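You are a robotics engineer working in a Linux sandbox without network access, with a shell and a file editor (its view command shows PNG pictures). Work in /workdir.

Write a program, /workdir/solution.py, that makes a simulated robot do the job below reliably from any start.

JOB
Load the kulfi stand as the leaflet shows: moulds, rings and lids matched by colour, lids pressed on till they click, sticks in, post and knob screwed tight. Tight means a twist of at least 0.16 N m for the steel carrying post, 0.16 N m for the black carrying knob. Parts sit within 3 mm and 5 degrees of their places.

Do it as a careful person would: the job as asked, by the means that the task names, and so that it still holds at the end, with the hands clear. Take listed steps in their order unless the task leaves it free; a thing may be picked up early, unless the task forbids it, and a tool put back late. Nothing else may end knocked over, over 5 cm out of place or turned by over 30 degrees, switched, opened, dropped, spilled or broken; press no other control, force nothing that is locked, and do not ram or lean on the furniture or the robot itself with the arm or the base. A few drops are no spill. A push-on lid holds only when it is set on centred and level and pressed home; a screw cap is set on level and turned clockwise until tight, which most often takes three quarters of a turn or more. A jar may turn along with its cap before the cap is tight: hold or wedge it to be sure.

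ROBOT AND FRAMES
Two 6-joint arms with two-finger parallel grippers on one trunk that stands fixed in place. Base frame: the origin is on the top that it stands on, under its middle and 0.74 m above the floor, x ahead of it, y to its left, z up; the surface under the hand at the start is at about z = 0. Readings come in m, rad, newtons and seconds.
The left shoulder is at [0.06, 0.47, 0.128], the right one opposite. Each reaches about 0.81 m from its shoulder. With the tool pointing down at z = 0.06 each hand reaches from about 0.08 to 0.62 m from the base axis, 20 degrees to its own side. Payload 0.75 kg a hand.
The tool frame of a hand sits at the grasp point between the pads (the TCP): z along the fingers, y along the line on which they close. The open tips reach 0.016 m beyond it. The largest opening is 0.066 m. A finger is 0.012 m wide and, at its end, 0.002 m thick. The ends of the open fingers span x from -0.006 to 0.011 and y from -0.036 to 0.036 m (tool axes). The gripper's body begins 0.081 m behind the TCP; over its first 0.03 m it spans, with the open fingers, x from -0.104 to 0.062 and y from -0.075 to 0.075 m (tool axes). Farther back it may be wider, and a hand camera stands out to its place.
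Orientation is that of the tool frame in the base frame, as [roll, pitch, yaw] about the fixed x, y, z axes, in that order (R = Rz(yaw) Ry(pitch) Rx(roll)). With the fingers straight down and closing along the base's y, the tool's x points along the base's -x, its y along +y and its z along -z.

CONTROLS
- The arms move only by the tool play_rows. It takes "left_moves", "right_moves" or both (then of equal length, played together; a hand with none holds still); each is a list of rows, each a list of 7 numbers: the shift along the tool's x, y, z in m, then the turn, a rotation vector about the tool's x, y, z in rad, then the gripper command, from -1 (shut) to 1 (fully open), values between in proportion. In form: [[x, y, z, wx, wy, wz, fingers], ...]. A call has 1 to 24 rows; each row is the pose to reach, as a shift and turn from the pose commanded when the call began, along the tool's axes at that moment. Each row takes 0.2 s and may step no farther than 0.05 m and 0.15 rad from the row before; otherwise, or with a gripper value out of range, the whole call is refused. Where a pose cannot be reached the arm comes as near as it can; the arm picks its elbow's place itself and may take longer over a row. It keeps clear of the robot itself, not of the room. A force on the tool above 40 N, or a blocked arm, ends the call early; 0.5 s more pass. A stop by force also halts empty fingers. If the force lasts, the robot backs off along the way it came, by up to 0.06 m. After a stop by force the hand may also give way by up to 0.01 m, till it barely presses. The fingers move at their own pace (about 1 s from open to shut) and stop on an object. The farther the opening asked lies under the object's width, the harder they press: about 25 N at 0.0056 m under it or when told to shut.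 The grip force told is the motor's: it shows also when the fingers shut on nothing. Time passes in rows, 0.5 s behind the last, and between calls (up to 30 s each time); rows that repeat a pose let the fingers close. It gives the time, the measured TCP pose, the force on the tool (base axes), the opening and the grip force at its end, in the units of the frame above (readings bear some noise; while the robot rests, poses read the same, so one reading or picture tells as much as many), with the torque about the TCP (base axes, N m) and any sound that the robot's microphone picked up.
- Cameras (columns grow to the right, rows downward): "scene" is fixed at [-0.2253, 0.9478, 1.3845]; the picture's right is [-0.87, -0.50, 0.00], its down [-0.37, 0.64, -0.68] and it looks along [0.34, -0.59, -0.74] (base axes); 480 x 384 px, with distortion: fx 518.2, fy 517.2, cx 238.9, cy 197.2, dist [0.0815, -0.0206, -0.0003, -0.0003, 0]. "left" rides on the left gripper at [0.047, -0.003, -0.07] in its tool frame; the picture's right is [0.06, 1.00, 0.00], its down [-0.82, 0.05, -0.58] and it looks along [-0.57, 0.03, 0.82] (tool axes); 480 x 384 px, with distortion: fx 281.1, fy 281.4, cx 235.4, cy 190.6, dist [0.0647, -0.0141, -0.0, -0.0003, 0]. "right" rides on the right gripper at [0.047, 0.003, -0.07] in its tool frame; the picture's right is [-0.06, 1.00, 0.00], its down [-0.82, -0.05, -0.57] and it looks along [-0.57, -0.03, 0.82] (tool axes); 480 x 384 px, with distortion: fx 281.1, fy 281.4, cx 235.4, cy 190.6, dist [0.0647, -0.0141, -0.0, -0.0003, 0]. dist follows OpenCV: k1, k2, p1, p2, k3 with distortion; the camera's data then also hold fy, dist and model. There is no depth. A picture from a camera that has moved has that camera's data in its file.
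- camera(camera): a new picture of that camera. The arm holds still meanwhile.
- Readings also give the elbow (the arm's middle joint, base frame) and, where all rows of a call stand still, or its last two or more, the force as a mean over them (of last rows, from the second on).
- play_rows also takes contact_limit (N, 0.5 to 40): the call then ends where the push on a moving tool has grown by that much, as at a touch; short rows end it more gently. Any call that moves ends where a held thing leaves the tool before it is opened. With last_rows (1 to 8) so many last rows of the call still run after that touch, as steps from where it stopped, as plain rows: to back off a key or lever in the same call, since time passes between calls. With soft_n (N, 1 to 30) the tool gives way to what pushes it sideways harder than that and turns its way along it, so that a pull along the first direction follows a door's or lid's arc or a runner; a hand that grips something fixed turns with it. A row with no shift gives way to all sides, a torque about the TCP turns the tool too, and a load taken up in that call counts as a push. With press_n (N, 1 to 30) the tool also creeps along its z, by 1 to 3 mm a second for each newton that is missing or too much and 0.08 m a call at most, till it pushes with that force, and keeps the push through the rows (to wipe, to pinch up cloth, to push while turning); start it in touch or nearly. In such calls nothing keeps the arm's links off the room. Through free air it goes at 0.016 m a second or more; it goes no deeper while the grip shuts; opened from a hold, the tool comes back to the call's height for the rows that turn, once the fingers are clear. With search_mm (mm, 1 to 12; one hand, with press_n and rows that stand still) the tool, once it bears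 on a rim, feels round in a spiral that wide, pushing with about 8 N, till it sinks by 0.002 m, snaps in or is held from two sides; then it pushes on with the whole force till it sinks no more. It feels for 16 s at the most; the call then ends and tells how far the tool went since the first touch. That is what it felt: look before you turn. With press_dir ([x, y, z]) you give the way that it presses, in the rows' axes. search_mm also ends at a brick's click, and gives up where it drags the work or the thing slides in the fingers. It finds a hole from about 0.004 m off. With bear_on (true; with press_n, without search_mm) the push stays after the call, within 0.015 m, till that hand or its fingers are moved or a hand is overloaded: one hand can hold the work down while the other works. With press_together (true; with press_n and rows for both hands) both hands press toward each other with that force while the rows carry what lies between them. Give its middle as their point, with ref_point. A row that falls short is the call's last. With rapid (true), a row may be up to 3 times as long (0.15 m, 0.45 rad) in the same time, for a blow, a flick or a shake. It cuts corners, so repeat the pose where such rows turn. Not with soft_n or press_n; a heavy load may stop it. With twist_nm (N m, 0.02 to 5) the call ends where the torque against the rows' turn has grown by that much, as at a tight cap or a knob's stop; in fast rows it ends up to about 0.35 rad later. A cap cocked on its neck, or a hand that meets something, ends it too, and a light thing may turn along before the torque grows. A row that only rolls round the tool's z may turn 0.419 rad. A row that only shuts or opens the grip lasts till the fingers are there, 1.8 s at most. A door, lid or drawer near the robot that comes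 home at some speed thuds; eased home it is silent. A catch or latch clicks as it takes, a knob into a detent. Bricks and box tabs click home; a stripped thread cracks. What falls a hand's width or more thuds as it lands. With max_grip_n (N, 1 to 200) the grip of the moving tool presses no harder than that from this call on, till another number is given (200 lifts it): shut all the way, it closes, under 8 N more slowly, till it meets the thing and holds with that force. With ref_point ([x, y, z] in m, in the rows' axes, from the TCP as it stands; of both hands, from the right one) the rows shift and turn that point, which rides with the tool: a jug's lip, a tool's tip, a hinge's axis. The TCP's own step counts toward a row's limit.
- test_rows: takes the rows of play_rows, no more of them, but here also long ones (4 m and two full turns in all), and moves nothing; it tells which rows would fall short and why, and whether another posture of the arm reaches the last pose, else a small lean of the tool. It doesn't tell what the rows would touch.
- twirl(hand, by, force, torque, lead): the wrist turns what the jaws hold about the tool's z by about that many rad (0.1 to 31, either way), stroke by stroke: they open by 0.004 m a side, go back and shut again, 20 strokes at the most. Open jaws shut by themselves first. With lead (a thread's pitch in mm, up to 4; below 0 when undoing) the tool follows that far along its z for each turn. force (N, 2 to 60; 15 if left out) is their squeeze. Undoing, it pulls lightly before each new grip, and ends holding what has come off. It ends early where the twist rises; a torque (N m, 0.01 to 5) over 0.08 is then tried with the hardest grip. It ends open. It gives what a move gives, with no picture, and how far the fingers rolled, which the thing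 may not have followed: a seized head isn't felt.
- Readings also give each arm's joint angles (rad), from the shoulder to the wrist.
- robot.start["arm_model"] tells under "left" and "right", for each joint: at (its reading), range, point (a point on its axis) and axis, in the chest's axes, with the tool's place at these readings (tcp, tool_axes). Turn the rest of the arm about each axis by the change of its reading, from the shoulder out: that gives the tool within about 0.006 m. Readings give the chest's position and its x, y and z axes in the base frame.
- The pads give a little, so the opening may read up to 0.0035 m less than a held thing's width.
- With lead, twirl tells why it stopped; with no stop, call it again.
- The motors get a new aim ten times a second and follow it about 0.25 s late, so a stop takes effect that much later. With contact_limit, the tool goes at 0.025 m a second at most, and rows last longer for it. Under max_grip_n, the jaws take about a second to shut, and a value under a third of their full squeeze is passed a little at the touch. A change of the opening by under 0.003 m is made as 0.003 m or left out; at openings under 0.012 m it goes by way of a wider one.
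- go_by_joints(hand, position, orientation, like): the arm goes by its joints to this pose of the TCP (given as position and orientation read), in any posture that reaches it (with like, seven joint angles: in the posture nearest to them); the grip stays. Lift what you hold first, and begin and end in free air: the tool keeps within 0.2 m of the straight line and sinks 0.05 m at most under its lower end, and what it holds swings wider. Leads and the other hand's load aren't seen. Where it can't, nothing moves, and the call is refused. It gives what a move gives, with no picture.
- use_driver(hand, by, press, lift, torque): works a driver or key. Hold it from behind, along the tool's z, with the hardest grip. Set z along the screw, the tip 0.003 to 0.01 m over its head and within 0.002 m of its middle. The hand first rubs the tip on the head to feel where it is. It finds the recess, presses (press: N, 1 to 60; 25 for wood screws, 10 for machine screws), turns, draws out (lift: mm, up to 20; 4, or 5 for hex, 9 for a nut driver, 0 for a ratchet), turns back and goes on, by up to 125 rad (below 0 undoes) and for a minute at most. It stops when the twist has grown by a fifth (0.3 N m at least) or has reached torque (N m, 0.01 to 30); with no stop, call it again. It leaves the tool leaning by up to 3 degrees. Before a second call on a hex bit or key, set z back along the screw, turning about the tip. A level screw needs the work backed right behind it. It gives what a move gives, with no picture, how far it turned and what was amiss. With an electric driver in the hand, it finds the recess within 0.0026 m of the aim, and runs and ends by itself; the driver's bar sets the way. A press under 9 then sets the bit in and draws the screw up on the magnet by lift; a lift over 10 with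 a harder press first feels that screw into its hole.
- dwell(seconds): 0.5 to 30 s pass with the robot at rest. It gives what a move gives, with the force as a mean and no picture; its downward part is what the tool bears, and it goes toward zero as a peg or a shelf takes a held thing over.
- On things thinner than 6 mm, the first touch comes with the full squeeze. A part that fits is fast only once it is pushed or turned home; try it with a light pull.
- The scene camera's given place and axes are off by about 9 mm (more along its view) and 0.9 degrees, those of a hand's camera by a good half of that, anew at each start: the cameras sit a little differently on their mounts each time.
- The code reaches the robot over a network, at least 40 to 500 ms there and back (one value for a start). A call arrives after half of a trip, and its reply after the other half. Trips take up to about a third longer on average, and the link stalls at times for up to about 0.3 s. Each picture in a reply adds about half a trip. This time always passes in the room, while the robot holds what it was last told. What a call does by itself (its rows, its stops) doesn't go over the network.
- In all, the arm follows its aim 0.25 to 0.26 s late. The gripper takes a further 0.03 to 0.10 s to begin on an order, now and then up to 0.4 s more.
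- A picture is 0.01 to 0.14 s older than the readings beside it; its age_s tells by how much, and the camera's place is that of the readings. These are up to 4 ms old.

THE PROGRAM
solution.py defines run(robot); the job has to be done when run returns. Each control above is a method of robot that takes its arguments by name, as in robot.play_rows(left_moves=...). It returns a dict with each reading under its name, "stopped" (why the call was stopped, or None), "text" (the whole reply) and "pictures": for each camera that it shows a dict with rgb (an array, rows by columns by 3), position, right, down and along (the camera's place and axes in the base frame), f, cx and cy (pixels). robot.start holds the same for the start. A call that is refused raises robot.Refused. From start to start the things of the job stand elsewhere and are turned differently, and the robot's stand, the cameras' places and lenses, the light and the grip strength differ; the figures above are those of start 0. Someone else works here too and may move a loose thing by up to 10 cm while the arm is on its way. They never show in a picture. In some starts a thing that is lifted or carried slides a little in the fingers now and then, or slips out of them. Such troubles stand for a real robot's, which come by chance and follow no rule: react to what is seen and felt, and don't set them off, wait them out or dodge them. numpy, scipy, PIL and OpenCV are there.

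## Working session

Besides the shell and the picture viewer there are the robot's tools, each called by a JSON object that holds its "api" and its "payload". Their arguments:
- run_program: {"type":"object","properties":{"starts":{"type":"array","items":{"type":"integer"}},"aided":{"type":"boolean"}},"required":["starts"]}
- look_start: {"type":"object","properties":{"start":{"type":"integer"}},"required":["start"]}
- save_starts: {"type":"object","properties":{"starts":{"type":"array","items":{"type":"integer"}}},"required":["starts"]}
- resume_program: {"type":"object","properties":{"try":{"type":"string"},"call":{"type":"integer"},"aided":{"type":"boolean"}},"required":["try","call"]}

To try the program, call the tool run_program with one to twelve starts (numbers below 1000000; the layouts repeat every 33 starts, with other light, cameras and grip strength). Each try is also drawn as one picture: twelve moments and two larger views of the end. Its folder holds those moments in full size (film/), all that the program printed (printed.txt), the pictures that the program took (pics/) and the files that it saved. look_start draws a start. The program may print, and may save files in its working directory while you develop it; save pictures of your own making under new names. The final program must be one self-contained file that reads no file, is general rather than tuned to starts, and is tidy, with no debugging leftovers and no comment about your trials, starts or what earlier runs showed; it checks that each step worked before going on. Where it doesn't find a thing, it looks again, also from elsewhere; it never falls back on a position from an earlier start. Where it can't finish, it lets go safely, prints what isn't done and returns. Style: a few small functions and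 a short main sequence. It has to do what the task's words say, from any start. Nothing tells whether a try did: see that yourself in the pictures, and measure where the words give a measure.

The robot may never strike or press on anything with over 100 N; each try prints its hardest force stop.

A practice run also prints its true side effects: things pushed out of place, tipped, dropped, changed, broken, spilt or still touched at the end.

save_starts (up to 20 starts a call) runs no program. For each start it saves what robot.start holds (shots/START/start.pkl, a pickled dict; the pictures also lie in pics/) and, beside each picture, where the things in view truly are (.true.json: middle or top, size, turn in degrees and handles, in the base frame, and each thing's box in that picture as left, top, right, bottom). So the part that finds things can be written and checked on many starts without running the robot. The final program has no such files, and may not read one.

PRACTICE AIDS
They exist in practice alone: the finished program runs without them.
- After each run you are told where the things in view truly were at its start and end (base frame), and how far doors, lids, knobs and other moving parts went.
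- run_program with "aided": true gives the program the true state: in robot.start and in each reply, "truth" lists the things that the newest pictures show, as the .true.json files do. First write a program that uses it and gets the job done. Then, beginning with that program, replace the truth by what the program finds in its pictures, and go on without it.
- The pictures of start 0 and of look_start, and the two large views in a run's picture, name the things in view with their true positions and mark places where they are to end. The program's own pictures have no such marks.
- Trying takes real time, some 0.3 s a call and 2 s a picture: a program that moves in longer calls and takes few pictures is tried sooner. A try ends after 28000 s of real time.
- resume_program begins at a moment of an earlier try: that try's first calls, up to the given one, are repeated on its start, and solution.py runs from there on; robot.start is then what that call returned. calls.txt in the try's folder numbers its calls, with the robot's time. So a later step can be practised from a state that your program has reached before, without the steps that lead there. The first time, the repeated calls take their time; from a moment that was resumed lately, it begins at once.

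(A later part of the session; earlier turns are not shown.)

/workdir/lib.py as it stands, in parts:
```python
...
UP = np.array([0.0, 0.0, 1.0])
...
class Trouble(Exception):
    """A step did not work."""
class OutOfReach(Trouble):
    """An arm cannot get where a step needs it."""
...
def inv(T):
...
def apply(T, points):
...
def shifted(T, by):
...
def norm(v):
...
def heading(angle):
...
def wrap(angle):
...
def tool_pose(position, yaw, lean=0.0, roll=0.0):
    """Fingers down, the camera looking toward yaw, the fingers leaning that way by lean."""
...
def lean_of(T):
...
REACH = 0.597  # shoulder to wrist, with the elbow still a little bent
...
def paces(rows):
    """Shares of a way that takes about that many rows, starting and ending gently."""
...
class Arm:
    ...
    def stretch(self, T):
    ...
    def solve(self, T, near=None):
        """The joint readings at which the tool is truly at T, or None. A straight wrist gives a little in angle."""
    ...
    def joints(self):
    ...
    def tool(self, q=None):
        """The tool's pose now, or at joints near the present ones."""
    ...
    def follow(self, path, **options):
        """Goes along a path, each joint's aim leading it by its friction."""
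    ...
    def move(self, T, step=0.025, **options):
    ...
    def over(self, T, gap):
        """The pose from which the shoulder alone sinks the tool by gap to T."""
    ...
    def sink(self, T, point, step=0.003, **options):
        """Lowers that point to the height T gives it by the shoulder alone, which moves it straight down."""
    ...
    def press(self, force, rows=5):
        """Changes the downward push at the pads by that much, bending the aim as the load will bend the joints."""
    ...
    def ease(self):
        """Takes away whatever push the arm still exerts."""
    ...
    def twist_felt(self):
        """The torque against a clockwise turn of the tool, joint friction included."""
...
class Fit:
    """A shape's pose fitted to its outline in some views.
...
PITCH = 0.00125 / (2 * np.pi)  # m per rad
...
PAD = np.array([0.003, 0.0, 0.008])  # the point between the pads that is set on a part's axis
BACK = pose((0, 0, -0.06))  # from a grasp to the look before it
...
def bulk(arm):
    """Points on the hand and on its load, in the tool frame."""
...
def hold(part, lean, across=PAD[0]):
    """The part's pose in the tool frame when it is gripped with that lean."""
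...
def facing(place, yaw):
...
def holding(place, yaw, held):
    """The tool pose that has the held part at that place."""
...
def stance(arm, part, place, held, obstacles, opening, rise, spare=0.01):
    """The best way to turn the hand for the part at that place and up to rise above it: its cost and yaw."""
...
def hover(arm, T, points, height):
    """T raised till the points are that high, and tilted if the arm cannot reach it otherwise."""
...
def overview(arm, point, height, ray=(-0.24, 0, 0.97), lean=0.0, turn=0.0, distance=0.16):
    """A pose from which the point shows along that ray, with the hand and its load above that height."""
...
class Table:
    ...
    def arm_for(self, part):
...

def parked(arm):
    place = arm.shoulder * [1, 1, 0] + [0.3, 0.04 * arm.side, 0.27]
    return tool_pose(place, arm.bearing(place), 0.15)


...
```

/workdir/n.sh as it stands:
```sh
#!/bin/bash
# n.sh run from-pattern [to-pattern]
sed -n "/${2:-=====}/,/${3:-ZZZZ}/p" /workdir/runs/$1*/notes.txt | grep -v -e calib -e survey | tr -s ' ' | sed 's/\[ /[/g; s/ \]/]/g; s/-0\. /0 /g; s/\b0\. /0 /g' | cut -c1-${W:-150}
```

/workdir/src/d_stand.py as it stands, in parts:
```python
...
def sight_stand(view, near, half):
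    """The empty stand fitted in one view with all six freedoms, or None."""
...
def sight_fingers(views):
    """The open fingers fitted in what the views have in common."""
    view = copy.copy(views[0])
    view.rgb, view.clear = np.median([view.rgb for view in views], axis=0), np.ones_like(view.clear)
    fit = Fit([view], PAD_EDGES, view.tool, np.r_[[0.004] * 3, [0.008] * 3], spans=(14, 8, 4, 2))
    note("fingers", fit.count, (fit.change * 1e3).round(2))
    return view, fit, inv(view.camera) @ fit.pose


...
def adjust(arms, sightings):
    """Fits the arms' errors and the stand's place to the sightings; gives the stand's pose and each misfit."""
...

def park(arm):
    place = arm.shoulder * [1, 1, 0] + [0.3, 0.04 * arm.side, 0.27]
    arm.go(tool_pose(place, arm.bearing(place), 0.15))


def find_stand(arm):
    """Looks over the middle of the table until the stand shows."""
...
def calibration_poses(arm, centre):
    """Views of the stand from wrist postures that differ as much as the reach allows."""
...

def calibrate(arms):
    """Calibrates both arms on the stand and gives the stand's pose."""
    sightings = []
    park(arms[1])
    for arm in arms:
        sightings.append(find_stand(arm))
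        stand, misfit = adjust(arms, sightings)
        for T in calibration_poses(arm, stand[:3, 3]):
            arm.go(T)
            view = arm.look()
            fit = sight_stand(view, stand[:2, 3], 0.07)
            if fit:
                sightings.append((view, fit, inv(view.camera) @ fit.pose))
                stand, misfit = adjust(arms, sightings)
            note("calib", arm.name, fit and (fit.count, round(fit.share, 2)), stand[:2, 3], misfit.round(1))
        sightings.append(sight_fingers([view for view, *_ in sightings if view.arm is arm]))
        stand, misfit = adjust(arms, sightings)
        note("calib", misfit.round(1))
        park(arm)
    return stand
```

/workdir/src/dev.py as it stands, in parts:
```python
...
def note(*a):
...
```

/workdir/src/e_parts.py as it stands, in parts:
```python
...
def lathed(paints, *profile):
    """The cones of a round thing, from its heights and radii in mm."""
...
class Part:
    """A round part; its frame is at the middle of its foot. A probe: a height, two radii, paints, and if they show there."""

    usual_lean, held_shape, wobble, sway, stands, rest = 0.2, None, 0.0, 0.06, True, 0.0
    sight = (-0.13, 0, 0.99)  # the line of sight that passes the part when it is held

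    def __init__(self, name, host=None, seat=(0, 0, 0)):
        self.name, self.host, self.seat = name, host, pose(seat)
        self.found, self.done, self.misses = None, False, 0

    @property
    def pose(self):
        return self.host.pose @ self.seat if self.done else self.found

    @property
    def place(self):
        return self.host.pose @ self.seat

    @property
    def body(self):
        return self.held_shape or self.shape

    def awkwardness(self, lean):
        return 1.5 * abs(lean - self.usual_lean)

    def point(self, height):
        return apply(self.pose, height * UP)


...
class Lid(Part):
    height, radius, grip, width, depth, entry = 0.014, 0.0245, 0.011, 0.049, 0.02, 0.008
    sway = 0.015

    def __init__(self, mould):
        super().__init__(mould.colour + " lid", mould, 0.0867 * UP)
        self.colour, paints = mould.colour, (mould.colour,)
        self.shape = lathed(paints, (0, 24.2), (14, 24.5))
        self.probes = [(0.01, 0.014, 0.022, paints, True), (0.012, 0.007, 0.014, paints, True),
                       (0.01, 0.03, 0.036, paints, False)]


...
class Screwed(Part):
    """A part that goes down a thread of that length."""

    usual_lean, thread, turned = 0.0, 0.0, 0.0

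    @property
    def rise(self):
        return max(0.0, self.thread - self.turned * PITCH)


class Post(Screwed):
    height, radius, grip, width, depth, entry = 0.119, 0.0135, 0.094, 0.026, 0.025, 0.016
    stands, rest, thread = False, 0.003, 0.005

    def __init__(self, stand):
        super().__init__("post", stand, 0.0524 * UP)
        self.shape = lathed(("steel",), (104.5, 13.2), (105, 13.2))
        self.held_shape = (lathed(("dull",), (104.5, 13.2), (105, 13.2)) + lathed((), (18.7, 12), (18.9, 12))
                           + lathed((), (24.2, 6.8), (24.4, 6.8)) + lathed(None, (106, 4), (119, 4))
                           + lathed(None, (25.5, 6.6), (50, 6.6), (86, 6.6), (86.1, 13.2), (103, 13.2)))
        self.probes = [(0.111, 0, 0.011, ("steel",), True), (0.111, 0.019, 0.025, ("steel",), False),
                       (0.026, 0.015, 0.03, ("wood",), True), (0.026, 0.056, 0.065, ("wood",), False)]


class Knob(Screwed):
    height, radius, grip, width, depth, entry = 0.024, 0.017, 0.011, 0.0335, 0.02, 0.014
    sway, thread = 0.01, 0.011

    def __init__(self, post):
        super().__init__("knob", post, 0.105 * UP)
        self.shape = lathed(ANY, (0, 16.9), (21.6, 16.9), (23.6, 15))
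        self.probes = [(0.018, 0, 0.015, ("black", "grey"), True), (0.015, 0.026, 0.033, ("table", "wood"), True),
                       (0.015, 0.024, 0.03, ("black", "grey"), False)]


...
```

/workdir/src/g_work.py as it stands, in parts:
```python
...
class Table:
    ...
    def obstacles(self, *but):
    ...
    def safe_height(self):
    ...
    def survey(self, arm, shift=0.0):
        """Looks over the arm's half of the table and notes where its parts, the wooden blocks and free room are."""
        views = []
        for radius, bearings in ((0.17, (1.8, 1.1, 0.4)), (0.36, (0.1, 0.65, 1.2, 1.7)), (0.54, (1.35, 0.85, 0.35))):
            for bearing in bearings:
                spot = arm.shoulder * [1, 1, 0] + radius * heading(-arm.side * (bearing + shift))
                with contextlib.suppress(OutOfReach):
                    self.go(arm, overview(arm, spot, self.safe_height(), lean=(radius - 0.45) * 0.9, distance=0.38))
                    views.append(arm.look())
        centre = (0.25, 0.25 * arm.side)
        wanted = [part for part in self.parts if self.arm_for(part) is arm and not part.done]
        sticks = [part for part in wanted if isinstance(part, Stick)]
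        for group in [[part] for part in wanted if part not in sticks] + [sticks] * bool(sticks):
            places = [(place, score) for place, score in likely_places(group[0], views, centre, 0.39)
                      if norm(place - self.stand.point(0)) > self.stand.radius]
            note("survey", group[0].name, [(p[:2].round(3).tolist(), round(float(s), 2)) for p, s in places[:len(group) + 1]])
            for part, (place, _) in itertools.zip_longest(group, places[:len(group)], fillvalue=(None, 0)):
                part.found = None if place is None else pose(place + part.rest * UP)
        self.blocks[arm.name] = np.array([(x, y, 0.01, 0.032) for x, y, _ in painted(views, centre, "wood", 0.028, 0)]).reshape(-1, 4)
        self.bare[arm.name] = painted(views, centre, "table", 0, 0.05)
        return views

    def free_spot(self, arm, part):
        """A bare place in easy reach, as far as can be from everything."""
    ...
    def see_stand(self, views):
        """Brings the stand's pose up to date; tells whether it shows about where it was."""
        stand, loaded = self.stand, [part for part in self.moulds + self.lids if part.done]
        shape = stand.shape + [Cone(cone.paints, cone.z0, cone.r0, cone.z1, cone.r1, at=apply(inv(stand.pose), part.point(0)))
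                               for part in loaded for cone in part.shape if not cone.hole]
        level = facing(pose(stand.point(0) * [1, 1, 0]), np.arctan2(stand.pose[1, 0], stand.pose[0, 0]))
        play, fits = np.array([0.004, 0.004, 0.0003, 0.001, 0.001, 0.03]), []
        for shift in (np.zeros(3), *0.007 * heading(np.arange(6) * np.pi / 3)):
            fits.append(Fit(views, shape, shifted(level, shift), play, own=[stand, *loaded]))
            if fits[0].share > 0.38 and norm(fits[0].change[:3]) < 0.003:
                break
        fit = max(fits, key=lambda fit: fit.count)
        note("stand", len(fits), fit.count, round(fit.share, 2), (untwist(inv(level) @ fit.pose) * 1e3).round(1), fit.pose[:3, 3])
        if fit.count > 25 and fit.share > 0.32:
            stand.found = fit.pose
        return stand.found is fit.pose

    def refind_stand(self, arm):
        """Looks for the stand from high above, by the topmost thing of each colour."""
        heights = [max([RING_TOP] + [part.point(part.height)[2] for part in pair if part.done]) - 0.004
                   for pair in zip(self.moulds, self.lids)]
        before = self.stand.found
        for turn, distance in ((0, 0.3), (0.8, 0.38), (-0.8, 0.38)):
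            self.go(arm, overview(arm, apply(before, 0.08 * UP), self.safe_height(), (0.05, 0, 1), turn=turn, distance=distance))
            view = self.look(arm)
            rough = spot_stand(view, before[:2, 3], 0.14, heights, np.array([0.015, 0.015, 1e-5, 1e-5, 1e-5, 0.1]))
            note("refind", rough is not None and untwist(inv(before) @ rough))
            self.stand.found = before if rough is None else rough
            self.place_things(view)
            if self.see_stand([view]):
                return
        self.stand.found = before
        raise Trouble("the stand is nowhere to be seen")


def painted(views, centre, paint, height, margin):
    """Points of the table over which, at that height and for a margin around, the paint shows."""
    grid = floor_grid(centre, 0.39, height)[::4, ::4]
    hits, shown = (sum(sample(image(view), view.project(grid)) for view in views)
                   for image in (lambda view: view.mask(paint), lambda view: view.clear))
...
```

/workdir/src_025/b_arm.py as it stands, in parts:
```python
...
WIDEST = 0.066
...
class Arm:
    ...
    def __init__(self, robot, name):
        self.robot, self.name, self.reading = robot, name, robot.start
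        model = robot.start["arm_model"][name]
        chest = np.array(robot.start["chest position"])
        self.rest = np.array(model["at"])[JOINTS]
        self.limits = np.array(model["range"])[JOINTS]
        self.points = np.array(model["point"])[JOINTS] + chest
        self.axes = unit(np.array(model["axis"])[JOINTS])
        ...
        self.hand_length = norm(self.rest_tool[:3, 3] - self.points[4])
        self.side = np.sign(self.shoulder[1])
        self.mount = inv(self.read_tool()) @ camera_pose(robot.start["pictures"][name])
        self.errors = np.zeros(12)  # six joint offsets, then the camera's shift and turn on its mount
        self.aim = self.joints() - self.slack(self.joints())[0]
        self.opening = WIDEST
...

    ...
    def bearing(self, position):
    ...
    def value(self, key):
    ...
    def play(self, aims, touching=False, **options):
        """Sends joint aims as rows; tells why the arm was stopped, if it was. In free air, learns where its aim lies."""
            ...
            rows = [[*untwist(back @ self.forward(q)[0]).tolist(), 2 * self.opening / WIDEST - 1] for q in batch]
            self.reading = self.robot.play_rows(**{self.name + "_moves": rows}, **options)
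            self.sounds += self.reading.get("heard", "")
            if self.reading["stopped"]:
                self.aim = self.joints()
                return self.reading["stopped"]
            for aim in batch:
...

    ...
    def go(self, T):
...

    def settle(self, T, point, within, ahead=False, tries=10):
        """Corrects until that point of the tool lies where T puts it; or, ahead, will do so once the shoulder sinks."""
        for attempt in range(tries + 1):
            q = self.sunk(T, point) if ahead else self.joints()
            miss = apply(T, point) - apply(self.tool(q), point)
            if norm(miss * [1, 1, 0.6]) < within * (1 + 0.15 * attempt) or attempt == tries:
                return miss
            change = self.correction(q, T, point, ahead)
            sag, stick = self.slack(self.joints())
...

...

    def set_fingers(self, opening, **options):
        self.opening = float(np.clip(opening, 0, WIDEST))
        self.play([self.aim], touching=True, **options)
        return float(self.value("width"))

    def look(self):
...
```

```bash
cd /workdir; for r in 026_start71 026_start67 026_start84 026_start49; do echo $r; W=200 ./n.sh $r "===== .*lid" "CHECKPOINT lids" | grep -e " in \[" -e " end " -e " press " -e TROUBLE | awk '/ in /{printf "\n"} {printf "%s ", $0}' | sed -E 's/[0-9]+ press [0-9]+ [-0-9.]+ \[[^]]*\] \[[^]]*\]/p/g' | tr -s ' '; echo; done; grep -h calib runs/026_start*/notes.txt | grep -v "left\|right" -A1 | grep "^ *[0-9]* calib \[" | cut -c1-200
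```

```text
026_start71

 232 in [0.7045 -0.9477 0.9741] [-2.2 -6.8 -0.5] p p p 235 end [-0.3991 0.3927 -1.5004] 
 256 in [-0.3395 -0.2173 1.0244] [-0.6 -3.8 0.7] p p p 259 end [-0.5311 0.0159 -0.9045] 
 282 in [-0.1707 0.8694 3.5054] [-0.5 -0.8 2.4] p p p 285 end [-0.7925 -0.3079 -0.3899] 
 310 in [0.6307 0.4166 2.1827] [-3.6 -4.5 0.1] p p p 313 end [0.4538 1.337 -0.6144] 
 332 in [-0.0214 0.296 1.3913] [-0.4 -1.4 1.9] p p p p 336 end [0.6043 -0.5028 -0.8534] 
 355 in [-0.3886 0.0925 0.81] [1.4 1.5 2.8] p p p p 359 end [-1.053 -0.3187 -0.5694] 
026_start67

 233 in [0.1696 1.6458 9.0758] [-2. -4.1 3.8] p p p 238 TROUBLE blue lid: it landed on the rim 
 248 in [-0.8402 -0.3076 0.7662] [-2.7 -4.6 1.3] p p p p p 253 end [0.7461 -0.7773 -1.644] 
 272 in [1.3156 2.6494 8.909] [2.2 0.3 4.4] p p p p 276 end [0.7166 -0.5326 -1.0074] 
 295 in [0.5723 1.9205 3.5773] [-2.1 -5.2 -0.9] p p p p 299 end [0.6084 0.91 -0.3885] 
 337 in [-0.6181 -0.8722 2.2381] [-4. -3.6 0.5] p p p p 341 end [-0.3435 -0.0779 -0.252] 
 361 in [-0.2574 -0.8069 2.5047] [-0.2 -0.9 0.6] p p p p 365 end [0.1123 -0.6541 -0.6785] 
 383 in [-1.752 -0.0594 1.4001] [0.4 -1. 1.3] p p p 386 end [-2.7702 0.2035 -0.7979] 
026_start84

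 225 in [-0.5562 0.2114 1.0501] [1.4 1.8 2.8] p p p p 229 end [-1.4029 0.2283 -0.4683] 
 249 in [-0.9875 -0.2563 1.6079] [-3. -3.9 2.3] p p p p 253 end [-0.2811 -0.1316 0.0668] 
 291 in [-0.4231 -0.1723 3.7396] [1.3 1.6 2.6] p p p p 295 end [-1.1866 -0.4356 -0.0714] 
 319 in [0.051 0.0188 3.3268] [0.4 -1.1 1.9] p p p 322 end [-1.2185 -0.0466 0.2945] 
 342 in [-1.3248 -0.0879 0.779] [-5.3 -7.4 0.8] p p p 345 end [-0.5612 0.0909 -0.2972] 
 366 in [-0.0443 -0.1394 1.9685] [-4.1 -7. -1.6] p p p 369 end [-0.0276 0.2362 0.1545] 
026_start49

 235 in [1.0413 1.6009 8.2206] [-5.1 -8.4 2.] p p p 238 end [0.638 1.8093 0.1157] 
 261 in [0.1905 -0.3973 3.4447] [-2. -2.1 1.2] p p p p 265 end [-0.8283 0.7785 0.1304] 
 286 in [-0.8964 -1.9265 2.393] [-5.3 -7.9 -2.3] p p p p 290 end [-1.0647 0.123 0.9233] 
 310 in [2.7162 2.3707 8.7205] [-4.9 -5.4 2.3] p p p p p p p p 318 end [3.3464 3.3738 1.9262] p p p p p p p p p p p p 341 TROUBLE orange lid: it did not click 
 359 in [1.4649 0.7148 10.4433] [-1.5 -1.9 6.3] p p p p 363 end [-0.9167 -0.8852 -3.7173] p p p 
 391 in [-1.2998 -0.9703 1.4125] [-2. -4.1 3.1] p p p 394 end [-0.3874 -0.9754 -0.2218] 
 413 in [1.3413 3.4759 6.7024] [-4.2 -4.8 4.7] p p p p p p p 420 end [1.8843 2.4784 -6.2001] p p p p 
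  21 calib [1.2 2.6 2.6 1.6 1.5 0.9 0.8 2.7 3.2 1.5 0.9]
  42 calib [1.9 3.  2.7 1.5 2.4 1.3 2.  3.6 3.8 1.4 1.5 2.3 1.8 3.  2.  3.1 1.1 2.4 2.9 3.6 1.5 2.5]
  21 calib [2.7 1.6 0.7 2.7 2.2 1.6 3.3 2.5 1.8 1.1 1.3]
  42 calib [3.  1.2 0.7 2.5 2.1 1.6 3.4 2.6 1.8 1.2 1.5 0.9 1.6 0.9 1.2 1.  1.8 1.4 1.1 0.9 1.  1.2]
  21 calib [1.8 3.1 5.  3.  2.2 1.8 2.  2.5 4.  1.9 1.2]
  42 calib [1.8 2.8 4.9 3.  2.2 1.8 2.1 2.6 4.  2.  1.3 1.8 8.5 1.5 1.3 1.2 0.6 1.6 1.3 2.7 0.9 0.6]
  21 calib [2.4 1.9 2.6 3.2 1.6 0.6 1.7 2.2 3.4 0.5 1.2]
  42 calib [2.1 2.8 4.2 4.1 1.  1.1 1.4 2.1 3.8 0.6 2.3 2.  1.5 2.9 1.7 1.7 1.1 2.4 2.4 2.1 1.3 2.3]
```

```bash
cd /workdir; W=200 ./n.sh 026_start49 "===== orange lid" "===== " | head -60; grep -h "TROUBLE\|left the tool" runs/026_start*/notes.txt runs/021*/notes.txt runs/022*/notes.txt | grep -v "cannot reach" | cut -c1-200
```

```text
 294 ===== orange lid
 296 measure orange lid 47 0.84 [-0.9 0.8 -1.2 0 0 0.] [0.3961 -0.2042 -0.0012]
 296 plan orange lid cost 0.18 lean 0.2 turn -0.6
 298 measure orange lid 55 0.98 [-0.2 -0.2 1.7 0 0 -0.] [0.3959 -0.2044 0.0005]
 301 at [-0.3267 0.0376 1.2129]
 302 grip 0.0476 21.0
 303 leave 0.0 -0.0
 305 in hand orange lid 33 0.89 [-1.4 0.5 -0.3 -3.6 2.2 -0.] w 0.0476
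 305 measure orange mould 60 0.94 [0.1 -0.6 -0.7 0 0 0.] [0.4625 -0.0723 0.0077]
 308 in hand orange lid 30 0.94 [-0.4 0 0.3 1.2 1.4 -0.] w 0.0476
 308 measure orange mould 72 0.85 [0.1 -0.6 -0.7 0 0 0.] [0.4625 -0.0722 0.0077]
 309 over [-0.1558 -0.4579 -0.] [0.4529 0.7497 20.4685]
 310 in [2.7162 2.3707 8.7205] [-4.9 -5.4 2.3]
 311 press 0 2.9117 [467.6983 -66.3074] [0.7 0 6.6]
 312 press 1 -0.9683 [467.5805 -66.7202] [1.4 0.5 6.5]
 313 press 0 5.5065 [467.6244 -67.2887] [-1. -1.1 8.5]
 314 press 1 5.3295 [467.9244 -66.8781] [-0.2 0.2 11.9]
 315 press 2 5.3447 [468.0206 -66.4799] [4. 3. 16.1]
 316 press 3 5.3351 [467.9208 -66.6783] [-0.3 -0.6 16.9]
 317 press 4 5.2315 [467.828 -66.6801] [0.9 0.6 19.5]
 318 press 5 4.9389 [468.2266 -66.9668] [1.5 2.4 21.4]
 318 end [3.3464 3.3738 1.9262]
 322 measure orange lid 12 0.29 [4.5 -3.5 0.7 17.8 23.5 0.] [0.4661 -0.0688 0.0957]
 327 press 0 18.7367 [464.3525 -68.1696] [-4.1 -3.3 9.3]
 328 press 1 18.6347 [464.5088 -67.7943] [-2.7 -1. 12.4]
 329 press 2 18.5081 [464.8049 -67.2868] [-3.5 -4. 14.6]
 330 press 3 18.4068 [465.5224 -67.1561] [-0.8 -0.3 19.3]
 331 press 4 18.2268 [465.8016 -66.8623] [1.8 2.8 22.4]
 332 press 5 18.1033 [465.4337 -67.149] [-3.6 -3.7 21.9]
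 333 press 6 18.0262 [465.7304 -66.7416] [-0.6 -0.5 26.2]
 334 press 7 18.0512 [465.8866 -66.2425] [2.1 1.9 29.9]
 335 press 8 17.9579 [465.9884 -66.1379] [-0.8 -0.4 31.7]
 336 press 9 17.9741 [466.1829 -65.8348] [2.3 3. 36.6]
 337 press 10 17.9617 [466.0868 -66.1349] [-2. -1.8 36.2]
 338 press 11 17.8685 [466.1888 -66.0304] [-3.7 -3.4 38.7]
 339 ! play_rows stopped in row 2 (right hand): the force on the tool passed its limit at 41 N (the readings are from after the stop); the commanded pose is now the measured one {}
 341 TROUBLE orange lid: it did not click
 343 measure orange lid 19 0.47 [7.7 -5. -2. 0 0 0.] [0.4686 -0.0659 0.093]
 343 plan orange lid cost 0.0464 lean 0.2 turn -0.0
 345 measure orange lid 17 0.44 [-0.1 0 -1.3 0 0 -0.] [0.4685 -0.066 0.0918]
 350 at [0.8152 -0.1013 0.5271]
 351 grip 0.0465 21.5
 352 leave 0.0 -0.0
 354 in hand orange lid 3 0.08 [3.7 0 0.2 0.1 -0.4 0.] w 0.0465
 354 measure orange mould 71 0.96 [-0.6 -0.3 -0.8 0 0 -0.] [0.462 -0.0729 0.0076]
 357 in hand orange lid 6 0.19 [4.6 -0.4 -15.3 -0.8 2.9 0.] w 0.0465
 357 measure orange mould 84 0.88 [-0.6 -0.3 -0.7 0 0 -0.] [0.462 -0.0729 0.0076]
 358 over [0.3036 -0.6207 -0.] [-0.0475 0.8711 18.0619]
 359 in [1.4649 0.7148 10.4433] [-1.5 -1.9 6.3]
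 360 press 0 2.9423 [464.4596 -71.8215] [-2.4 -1.6 8.1]
 361 press 1 -3.901 [463.1974 -71.9252] [-2.1 -1.8 6.]
 362 press 0 1.8312 [462.9844 -72.4376] [-1.1 0 9.7]
 363 press 1 -0.7435 [462.207 -72.7429] [-0.5 -0.8 11.7]
 363 end [-0.9167 -0.8852 -3.7173]
 367 measure orange lid 42 0.98 [-0.7 0.5 0.5 1.4 2.3 -0.] [0.4612 -0.0727 0.0955]
 371 press 0 12.17 [463.8744 -68.6333] [-1.9 -1.7 6.]
 372 press 1 11.2336 [463.2339 -68.6001] [-4.5 -4.8 8.8]
 373 ! play_rows None {'heard': 'snap'}
 373 press 2 10.9548 [464.5045 -68.8965] [-1.7 -2.9 11.5]
 376 measure orange lid 41 0.98 [0 0.5 -0.7 -0.1 0.5 -0.] [0.4615 -0.0727 0.0944]
 341 TROUBLE orange lid: it did not click
14782 TROUBLE post: it does not get tight
 238 TROUBLE blue lid: it landed on the rim
 535 TROUBLE post: it did not go in
 546 TROUBLE post: it did not go in
 671 TROUBLE knob: it did not go in
 682 TROUBLE knob: it did not go in
 691 TROUBLE knob: it did not go in
 702 TROUBLE knob: it did not go in
 712 TROUBLE knob: it did not go in
 538 TROUBLE post: it did not go in
 589 TROUBLE post: the stand has been moved
 655 TROUBLE knob: it has been moved
 708 TROUBLE knob: the stand has been moved
 157 TROUBLE purple mould: it does not sit in its place
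 161 TROUBLE purple mould: it has been moved
 184 TROUBLE purple mould: it does not sit in its place
 336 TROUBLE blue lid: it did not click
 374 TROUBLE blue lid: the right hand met something or lost its load
 410 TROUBLE blue lid: the right hand met something or lost its load
 446 TROUBLE blue lid: the right hand met something or lost its load
 482 TROUBLE blue lid: the right hand met something or lost its load
 518 TROUBLE blue lid: the right hand met something or lost its load
  93   ! play_rows stopped in row 4 (left hand): the held thing left the tool; the commanded pose is now the measured one {}
  93 TROUBLE green mould: the left hand met something or lost its load
 248 TROUBLE orange lid: the stand has been moved
 250 TROUBLE orange lid: the stand has been moved
 252 TROUBLE orange lid: the stand has been moved
 254 TROUBLE orange lid: the stand has been moved
 256 TROUBLE orange lid: the stand has been moved
 258 TROUBLE orange lid: the stand has been moved
 404 TROUBLE blue mould's stick: it does not sit in its place
 431 TROUBLE blue mould's stick: it did not go in
 334 TROUBLE purple lid: the fingers missed it
 430 TROUBLE blue mould's stick: it did not go in
 441 TROUBLE blue mould's stick: it did not go in
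 452 TROUBLE blue mould's stick: it did not go in
 259 TROUBLE blue lid: its place is out of reach
 259 TROUBLE blue lid: its place is out of reach
 259 TROUBLE blue lid: its place is out of reach
```

```bash
cd /workdir; cp -r src src_026; cp ex/full.py ex/full_026.py; python3 - <<'E'
import re
def sub(path, old, new, count=1):
    s=open(path).read()
    assert s.count(old)>=1, (path, old)
    if count==1: assert s.count(old)==1, (path, old, s.count(old))
    open(path,'w').write(s.replace(old,new))

# ---- arm
p='src/b_arm.py'
sub(p,'''        self.side = np.sign(self.shoulder[1])
''','''        self.side = np.sign(self.shoulder[1])
        self.clockwise = np.r_[np.zeros(5), np.sign(self.axes[5] @ self.rest_tool[:3, 2])]  # the joints that roll the tool so
''')
sub(p,'''            self.reading = self.robot.play_rows(**{self.name + "_moves": rows}, **options)
''','''            try:
                self.reading = self.robot.play_rows(**{self.name + "_moves": rows}, **options)
            except self.robot.Refused as refusal:
                raise Trouble(str(refusal)) from refusal
''')
sub(p,'''    def set_fingers(self, opening, **options):
        self.opening = float(np.clip(opening, 0, WIDEST))
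        self.play([self.aim], touching=True, **options)
        return float(self.value("width"))
''','''    def set_fingers(self, opening):
        self.opening = float(np.clip(opening, 0, WIDEST))
        self.play([self.aim], touching=True)
''')
sub(p,'''            if norm(miss * [1, 1, 0.6]) < within * (1 + 0.15 * attempt) or attempt == tries:
                return miss
''','''            if norm(miss * [1, 1, 0.6]) < within * (1 + 0.15 * attempt):
                break
''')
sub(p,'''def settle(self, T, point, within, ahead=False, tries=10):''','''def settle(self, T, point, within, ahead=False):''')
sub(p,'''for attempt in range(tries + 1):''','''for attempt in range(10):''')

# ---- stand
p='src/d_stand.py'
sub(p,'''    note("fingers", fit.count, (fit.change * 1e3).round(2))
''','')
sub(p,'''def park(arm):
    place = arm.shoulder * [1, 1, 0] + [0.3, 0.04 * arm.side, 0.27]
    arm.go(tool_pose(place, arm.bearing(place), 0.15))
''','''def parked(arm):
    place = arm.shoulder * [1, 1, 0] + [0.3, 0.04 * arm.side, 0.27]
    return tool_pose(place, arm.bearing(place), 0.15)
''')
s=open(p).read()
s=s[:s.index('def calibrate(arms):')]+'''def calibrate(table):
    """Calibrates both arms on the stand and notes where it is."""
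    arms, sightings = table.arms, []
    for arm in arms:
        arm.errors = np.zeros(12)
    for arm, other in (arms, arms[::-1]):
        other.go(parked(other))
        table.busy = arm
        sightings.append(find_stand(arm))
        stand, _ = adjust(arms, sightings)
        for T in calibration_poses(arm, stand[:3, 3]):
            arm.go(T)
            view = arm.look()
            fit = sight_stand(view, stand[:2, 3], 0.07)
            if fit:
                sightings.append((view, fit, inv(view.camera) @ fit.pose))
                stand, _ = adjust(arms, sightings)
        views = [view for view, *_ in sightings if view.arm is arm]
        sightings.append(sight_fingers(views))
        stand, misfits = adjust(arms, sightings)
        if len(views) < 5 or (misfits > 12).sum() > 2:
            raise Trouble("its pictures do not agree")
    table.stand.found = stand
'''
open(p,'w').write(s)
E
grep -n "note(" src/[a-w]_*.py | wc -l; grep -h "calib left\|calib right" runs/026*/notes.txt | cut -c1-40 | awk '{print $3,$4,$5}' | sort | uniq -c | sort -k3 | head -5;  grep -h "calib" runs/007*/notes.txt runs/02[12]*/notes.txt 2>/dev/null | grep -c None
```

```text
25
      1 left (334, 0.8)
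      1 right (341, 0.76)
      1 right (344, 0.76)
      1 right (347, 0.76)
      1 right (354, 0.77)
1
```

```bash
cd /workdir; python3 - <<'E'
def sub(path, old, new):
    s=open(path).read()
    assert s.count(old)==1, (path, old, s.count(old))
    open(path,'w').write(s.replace(old,new))
p='src/e_parts.py'
sub(p,'''    usual_lean, held_shape, wobble, sway, stands, rest = 0.2, None, 0.0, 0.06, True, 0.0
    sight = (-0.13, 0, 0.99)  # the line of sight that passes the part when it is held
''','''    usual_lean = 0.2  # rad that the fingers like to lean as they hold it
    wobble, sway = 0.0, 0.06  # rad that it may tilt where it stands, and in the fingers
    stands, rest = True, 0.0  # whether it can stand on the bare table, and how high its foot lies at the start
    leeway = 0.0018  # about how far it may be off and still go in
    held_shape = mounted_shape = None
''')
sub(p,'''    usual_lean, thread, turned = 0.0, 0.0, 0.0
''','''    usual_lean, leeway, thread, turned, stalls, tight = 0.0, 0.001, 0.0, 0.0, 0, False
''')
sub(p,'''0.119, 0.0135, 0.094, 0.026, 0.025, 0.016
    stands, rest, thread = False, 0.003, 0.005
''','''0.119, 0.0135, 0.094, 0.026, 0.025, 0.0156
    stands, rest, thread = False, 0.0045, 0.005
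''')
sub(p,'0.0524 * UP','0.055 * UP')
sub(p,'''        self.held_shape = (lathed(("dull",)''','''        self.mounted_shape = lathed((), (104.5, 13.2), (105, 13.2)) + lathed(None, (106, 4), (119, 4))
        self.held_shape = (lathed(("dull",)''')
sub(p,'sway, thread = 0.01, 0.011','sway, thread = 0.01, 0.0077')
sub(p,'post, 0.105 * UP','post, 0.1054 * UP')
sub(p,'''    sway = 0.015
''','''    sway, clicked = 0.015, False
''')
sub(p,'''    """A round part; its frame is at the middle of its foot. A probe: a height, two radii, paints, and if they show there."""
''','''    """A round part; its frame is at the middle of its foot.

    grip: the height at which it is held. depth: how far it is lifted to come free. entry: how high above its place
    it meets what it goes onto. probes: each a height, two radii, paints, and whether they show there.
    """
''')

p='src/g_work.py'
s=open(p).read()
s=s[:s.index('\n\ndef parked(arm):')]
import re
s=re.sub(r'\n *note\(.*','',s)
open(p,'w').write(s)
sub(p,'''            if fits[0].share > 0.38 and norm(fits[0].change[:3]) < 0.003:''','''            if fits[0].share > 0.3 and norm(fits[0].change[:3]) < 0.0025:''')
sub(p,'fit.share > 0.32','fit.share > 0.27')
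sub(p,'''        self.bare[arm.name] = painted(views, centre, "table", 0, 0.05)
        return views
''','''        self.bare[arm.name] = painted(views, centre, "table", 0, 0.05)
''')
sub(p,'''        raise Trouble("the stand is nowhere to be seen")
''','''        raise Trouble("the stand is nowhere to be seen")

    def check_stand(self, views):
        if not self.see_stand(views):
            self.refind_stand(views[0].arm)
            raise Trouble("the stand has been moved")
''')
E
cat > src/h_carry.py <<'E'


# ---------------------------------------------------------------- taking and carrying

PAST_LOAD = (-0.13, 0, 0.99)  # the line of sight that passes a held part (tool axes)
NUDGES = [(0, 0)] * 2 + [(size, sixths * np.pi / 3) for size in (1, 1.8) for sixths in (0, 3, 1, 4, 2, 5)]  # after each miss


def measure(part, views, start, shift=0.004, tilt=0.0):
    """The part's pose near start, or None if it does not show there."""
    shape = part.done and part.mounted_shape or part.shape
    fit = Fit(views, shape, start, np.array([shift, shift, 0.003, tilt, tilt, 0]), (12, 8, 5, 3, 2), part.grip, [part])
    return fit.pose if fit.share > 0.35 and fit.count > 12 else None


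def gripping(arm, part):
    return -0.006 < arm.value("width") - part.width < 0.003


def check_grip(arm, view):
    """Measures how the load sits in the fingers now; gives how far its foot has shifted."""
    part, before, fit = arm.load, arm.held, None
    if not gripping(arm, part):
        raise Trouble("it has left the fingers")
    play = np.array([0.004, 0.002, 0.004, 0.015, part.sway, 0])
    for forward, down in ((0, 0), (-3, 0), (3, 0), (0, -5), (0, 6), (0, 12), (-3, -4), (3, 8)):
        start = view.tool @ before @ pose((forward * 1e-3, 0, -down * 1e-3))
        trial = Fit([view], part.body, start, play, (9, 6, 4, 3, 2), part.grip, [part])
        if fit is None or trial.count > fit.count + 2:
            fit = trial
        if fit.share > 0.85:
            break
    if fit.share > 0.35:
        arm.held = inv(view.tool) @ fit.pose
        view.things = [(thing, fit.pose if thing is part else T) for thing, T in view.things]
    return norm(arm.held[:3, 3] - before[:3, 3])


def locate(table, arm, part):
    """Looks at the part where it was last seen; if it is not there, looks for it."""
    for turn, shift in ((0, None), (0, 0.0), (0.9, None), (0, 0.25), (-0.9, -0.2)):
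        if shift is not None:
            table.survey(arm, shift)
        if part.pose is not None:
            table.go(arm, overview(arm, part.point(part.grip), table.safe_height(), turn=turn))
            view = table.look(arm)
            seen = measure(part, [view], part.pose, 0.01, part.wobble)
            if seen is not None:
                part.found = seen
                return view
    raise Trouble("it is nowhere to be seen")


def plan(table, arm, part, place):
    """The hold that best suits both taking the part and leaving it at place: cost, hold and the yaw for taking."""
    best = (np.inf, None, None)
    for lean in sorted(np.arange(0, 1.05, 0.05), key=part.awkwardness):
        held, cost = hold(part, lean), part.awkwardness(lean)
        if cost < best[0]:
            cost += stance(arm, part, place, held, table.obstacles(part, part.host), part.width + 0.01, part.entry + 0.025)[0]
        if cost < best[0]:
            more, yaw = stance(arm, part, part.pose, held, table.obstacles(part), min(WIDEST, part.width + 0.02), part.depth)
            if cost + more < best[0]:
                best = cost + more, held, yaw
    return best


def take(table, arm, part, held, yaw, views):
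    """Looks at the part once more from close by, grips it and lifts it."""
    table.go(arm, holding(part.pose, yaw, held) @ BACK)
    seen = measure(part, views + [table.look(arm)], part.pose, 0.004, part.wobble)
    if seen is None:
        raise Trouble("it has been moved")
    part.found, T = seen, holding(seen, yaw, held)
    arm.move(T @ pose((0, 0, -0.025)))
    arm.settle(T @ pose((0, 0, -0.025)), PAD, 0.002)
    arm.move(T, 0.007)
    arm.settle(T, PAD, 0.0014)
    arm.set_fingers(0)
    held = inv(arm.tool()) @ facing(seen, yaw)
    if not gripping(arm, part):
        let_go(arm, part)
        raise Trouble("the fingers missed it")
    arm.load, arm.held = part, shifted(held, -apply(held, part.grip * UP) * [0, 1, 0])
    arm.move(shifted(arm.tool(), part.depth * UP), 0.012)


def draw_back(arm):
    arm.move(hover(arm, arm.tool() @ BACK, bulk(arm), 0), 0.015)


def let_go(arm, part):
    """Opens the fingers and draws them back."""
    arm.ease()
    arm.set_fingers(max(part.width + 0.01, arm.value("width") + 0.008))
    arm.load = None
    draw_back(arm)


def leaving_yaw(table, arm, place):
    part = arm.load
    _, yaw = stance(arm, part, place, arm.held, table.obstacles(part, part.host), part.width + 0.01, part.entry + 0.025, -0.003)
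    if yaw is None:
        raise OutOfReach("its place is out of reach")
    return yaw


def set_down(table, arm):
    """Stands the load on a free spot of the table; a part that cannot stand goes back into its holder."""
    part = arm.load
    spot = table.free_spot(arm, part) if part.stands else part.found
    yaw = leaving_yaw(table, arm, spot)
    table.go(arm, shifted(holding(spot, yaw, arm.held), 0.045 * UP))
    check_grip(arm, table.look(arm))
    T = holding(spot, yaw, arm.held)
    arm.settle(shifted(T, 0.045 * UP), arm.held[:3, 3], 0.001)
    arm.move(shifted(T, 0.008 * UP), 0.008, touching=True)
    arm.sink(shifted(T, -0.002 * UP), arm.held[:3, 3])
    part.found = shifted(spot, above(arm, T) * [1, 1, 0])
    let_go(arm, part)


def choose_stick(table, arm, stick):
    """Sticks are all alike: takes the one that is handiest for this lid."""
    def cost(other):
        stick.found, other.found = other.found, stick.found
        value = plan(table, arm, stick, stick.place)[0]
        stick.found, other.found = other.found, stick.found
        return value

    best = min((other for other in table.sticks if other.found is not None and not other.done), key=cost, default=stick)
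    stick.found, best.found = best.found, stick.found


def fetch(table, arm, part):
    """Picks the part up so that it can go to its place; by way of a free spot if one hold cannot do both."""
    if isinstance(part, Stick):
        choose_stick(table, arm, part)
    for relay in (True, False):
        arm.opening = min(WIDEST, part.width + 0.02)
        view = locate(table, arm, part)
        direct = plan(table, arm, part, part.place)
        aside = plan(table, arm, part, table.free_spot(arm, part)) if relay and part.stands and direct[0] > 2 else (np.inf,)
        _, held, yaw = direct if direct[0] <= aside[0] + 1.5 else aside
        if held is None:
            raise Trouble("it is out of reach")
        take(table, arm, part, held, yaw, [view] * bool(part.wobble))
        if held is direct[1]:
            return
        set_down(table, arm)


def find_place(table, part, views):
    """The part's place, measured on what it goes onto."""
    host = None if part.host is table.stand else measure(part.host, views, part.host.pose)
    if host is None:
        table.check_stand(views)
        return part.place
    return shifted(part.place, (host[:3, 3] - part.host.point(0)) * [1, 1, 0])


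def bring(table, arm):
    """Carries the load to just above its place, measuring both; gives the tool pose that has it in place."""
    part = arm.load
    yaw = leaving_yaw(table, arm, part.place)
    lean = lean_of(holding(part.place, yaw, arm.held) @ np.diag([-1, 1, -1, 1]))
    mouth = apply(part.place, part.entry * UP)
    table.go(arm, overview(arm, mouth, table.safe_height(), PAST_LOAD, lean, yaw - arm.bearing(mouth)))
    first = table.look(arm)
    check_grip(arm, first)
    if isinstance(part, Knob):
        table.check_stand([first])
    place = find_place(table, part, [first])
    for _ in range(3):
        T = shifted(holding(place, yaw, arm.held), part.entry * UP)
        arm.move(arm.over(T, 0.025))
        arm.move(arm.over(T, 0.011), 0.006)
        view = table.look(arm)
        if check_grip(arm, view) < 0.003:
            break
    size, turn = NUDGES[part.misses % len(NUDGES)]
    T = holding(shifted(find_place(table, part, [first, view]), size * part.leeway * heading(yaw + turn)), yaw, arm.held)
    arm.settle(shifted(T, part.entry * UP), arm.held[:3, 3], 0.0006, ahead=True)
    return T


def above(arm, T):
    """How far the load's foot is from where T has it."""
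    return apply(arm.tool(), arm.held[:3, 3]) - apply(T, arm.held[:3, 3])
E
```

```text
(no output)
```

```bash
cd /workdir; cat > src/i_put.py <<'E'


# ---------------------------------------------------------------- putting the parts in place

def back_off(arm):
    arm.load.misses += 1
    arm.ease()
    arm.move(shifted(arm.tool(), 0.02 * UP), 0.008)
    raise Missed("it did not go in")


def enter(arm, T, below):
    """Lowers the load till its foot is less than that far above its place; lifts it again if it lands on a rim."""
    for extra in (0.003, 0.0045):
        arm.sink(shifted(T, (below - extra) * UP), arm.held[:3, 3])
        if above(arm, T)[2] < below:
            return
    back_off(arm)


def confirm(table, arm, part):
    """Looks at a part that has been let go; notes it as done if it sits in its place."""
    view = table.look(arm)
    seen = measure(part, [view], part.found, 0.004, 0.01)
    if seen is None:
        raise Trouble("it does not show in its place")
    part.found = seen
    if not part.sits():
        raise Trouble("it does not sit in its place")
    part.done = True


def release(arm, part, T):
    part.found = shifted(part.place, (apply(T, arm.held[:3, 3]) - part.place[:3, 3]) * [1, 1, 0])
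    let_go(arm, part)


def seat_mould(table, arm, mould, T):
    arm.move(shifted(T, 0.008 * UP), 0.008, touching=True)
    enter(arm, T, 0.004)
    table.check_stand([table.look(arm)])
    release(arm, mould, T)
    confirm(table, arm, mould)


def press_till_click(arm, lid, force, floor):
    """Presses harder by up to that force, till the lid clicks or the hand is down to floor."""
    for _ in range(round(force / 2.5)):
        if "snap" in arm.sounds or arm.tool()[2, 3] < floor or arm.press(2.5, 1):
            break
    lid.clicked = "snap" in arm.sounds


def press_from_above(table, arm, lid, T):
    """Presses a lid that lies loose on its mould home with the fingertips."""
    seen = measure(lid, [table.look(arm)], lid.found, 0.004, 0.05)
    if seen is None or norm((seen - lid.found)[:3, 3]) > 0.005:
        raise Trouble("it lies askew")
    lid.found = seen
    tip = np.array([0.003 + 0.005 * np.clip(T[2, 0] / -0.1, -1, 1), 0, 0.016])
    T = shifted(T, lid.point(lid.height) - apply(T, tip))
    arm.opening = 0.026
    arm.move(arm.over(T, 0.015), 0.01)
    arm.settle(T, tip, 0.001, ahead=True)
    arm.sink(T, tip)
    press_till_click(arm, lid, 25, T[2, 3] - 0.012)
    arm.ease()
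    draw_back(arm)
    if not lid.clicked:
        raise Trouble("it did not click")


def press_lid(table, arm, lid, T):
    arm.sounds = ""
    enter(arm, T, 0.0052)
    press_till_click(arm, lid, 20, T[2, 3] - 0.003)
    release(arm, lid, T)
    if not lid.clicked:
        press_from_above(table, arm, lid, T)
    confirm(table, arm, lid)


def drop_in_stick(table, arm, stick, T):
    enter(arm, T, stick.entry - 0.008)
    T = shifted(T, (stick.place[:3, 3] - apply(T, arm.held[:3, 3])) * [1, 1, 0])
    arm.move(shifted(T, 0.005 * UP), 0.006, touching=True)
    arm.settle(shifted(T, 0.004 * UP), apply(arm.held, 0.045 * UP), 0.0015)
    release(arm, stick, T)
    confirm(table, arm, stick)


def set_on_thread(table, arm, part, T):
    enter(arm, T, part.entry - 0.003)
    enter(arm, T, part.thread + 0.002)
    part.done = True
    let_go(arm, part)


def load(table, part, put):
    """Brings one part to its place."""
    arm = table.arm_for(part)
    if arm.load is not part or not gripping(arm, part):
        arm.load = None
        fetch(table, arm, part)
    if not part.done:
        put(table, arm, part, bring(table, arm))


# ---------------------------------------------------------------- screwing

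TIGHT = 0.16  # N m


def yaw_of(arm):
    across = arm.tool()[:3, 1]
    return np.arctan2(-across[0], across[1])


def arc(arm, part, held, yaw, drop=0.0):
    """Joints that turn the hand about the part's axis to that yaw, sinking by drop."""
    middle = arm.bearing(part.place[:3, 3])
    start, path = middle + wrap(yaw_of(arm) - middle), [arm.joints()]
    if held[2, 2] < -0.9999:
        return [path[0] + share * (start - yaw) * arm.clockwise for share in paces(abs(yaw - start) / 0.13)]
    first = pose(apply(arm.tool(), held[:3, 3]))
    for share in paces(abs(yaw - start) / 0.09):
        path.append(arm.solve(holding(shifted(first, -share * drop * UP), start + share * (yaw - start), held), path[-1]))
        if path[-1] is None:
            return None
    return path[1:]


def turning_hold(part, lean):
    return hold(part, lean, PAD[0] if lean else 0.001)


def stroke_for(arm, part):
    """The least lean that lets the arm turn the part a good way: lean, and the yaws from start to end of a stroke."""
    for lean in np.arange(0, 0.9, 0.05):
        held, middle = turning_hold(part, lean), arm.bearing(part.place[:3, 3])
        for half in np.arange(2.7 if lean == 0 else 1.2, 0.75, -0.1):
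            ends = [shifted(holding(part.on_thread, middle + turn, held), 0.001 * UP) for turn in (half, -half)]
            if all(arm.stretch(T) < REACH and arm.solve(T) is not None for T in ends):
                return lean, np.array([middle + half, middle - half])
    return np.inf, None


def grip_in_place(table, arm, part, held, yaw):
    """Closes the fingers on a part that sits on its thread."""
    table.check_stand([table.look(arm)])
    T = holding(part.on_thread, yaw, held)
    arm.move(T, 0.007)
    arm.settle(T, PAD, 0.0008)
    arm.ease()
    arm.set_fingers(0)
    if not gripping(arm, part):
        raise Trouble("the fingers missed it")


def loosen_grip(arm, part):
    arm.ease()
    arm.set_fingers(part.width + 0.02)


def stroke(table, arm, part, held, yaws):
    """Grips the part and turns it from the first yaw to the last; tells whether it got stiff on the way."""
    arm.follow(arc(arm, part, held, yaws[0]))
    grip_in_place(table, arm, part, held, yaws[0])
    before = apply(arm.tool(), held[:3, 3])
    stiff = arm.follow(arc(arm, part, held, yaws[1], np.ptp(yaws) * PITCH), touching=True, twist_nm=0.12)
    part.turned += wrap(yaws.mean() - yaw_of(arm)) + np.ptp(yaws) / 2
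    table.stand.found = shifted(table.stand.found, (apply(arm.tool(), held[:3, 3]) - before) * [0.7, 0.7, 0])
    loosen_grip(arm, part)
    return bool(stiff)


def tighten(table, arm, part, held, yaw):
    """Takes a fresh grip and turns on in small steps; gives the greatest twist, less the joint's own friction."""
    arm.move(holding(part.on_thread, yaw, held), 0.01)
    arm.play([arm.aim + 0.04 * arm.clockwise])
    idle, best = arm.twist_felt(), 0.0
    grip_in_place(table, arm, part, held, yaw - 0.04)
    for _ in range(12):
        if best < 1.4 * TIGHT and gripping(arm, part):
            arm.play([arm.aim + 0.025 * arm.clockwise], touching=True)
            best = max(best, arm.twist_felt() - idle)
    loosen_grip(arm, part)
    return best


def screw_tight(table, part):
    """Turns the part down stroke by stroke, with the arm that has to lean less, till the twist is what is asked."""
    (lean, yaws), arm = min(((stroke_for(arm, part), arm) for arm in table.arms), key=lambda choice: choice[0][0])
    if yaws is None:
        raise Trouble("it is out of reach")
    held, arm.opening = turning_hold(part, lean), part.width + 0.02
    table.go(arm, hover(arm, holding(part.on_thread, yaws.mean(), held), bulk(arm), apply(part.on_thread, part.height * UP)[2] + 0.01))
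    table.check_stand([table.look(arm)])
    arm.move(holding(part.on_thread, yaws.mean(), held), 0.01)
    try:
        for _ in range(int((part.thread / PITCH + 12 - part.turned) / np.ptp(yaws)) + 5 - part.stalls):
            if stroke(table, arm, part, held, yaws):
                part.stalls += 1
                if part.turned > part.thread / PITCH - 4 or part.stalls > 2:
                    twist_nm = tighten(table, arm, part, hold(part, lean), yaws.mean())
                    part.tight = twist_nm > TIGHT * max(1.25 - 0.05 * part.stalls, 1.05)
                if part.tight or part.stalls > 6:
                    break
    finally:
        let_go(arm, part)
    if not part.tight:
        raise Trouble("it does not get tight")
E
cat > src/m_main.py <<'E'


# ---------------------------------------------------------------- the job

def insist(table, part, step):
    """Does a step with a part; starts it over from what then shows as long as there is hope."""
    patience = 6.0
    while patience > 0:
        try:
            return step()
        except Trouble as trouble:
            patience -= 0.25 if isinstance(trouble, Missed) else 1
            reason = trouble
    raise Trouble(f"{part.name}: {reason}")
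E
python3 - <<'E'
E
```

```text
(no output)
```

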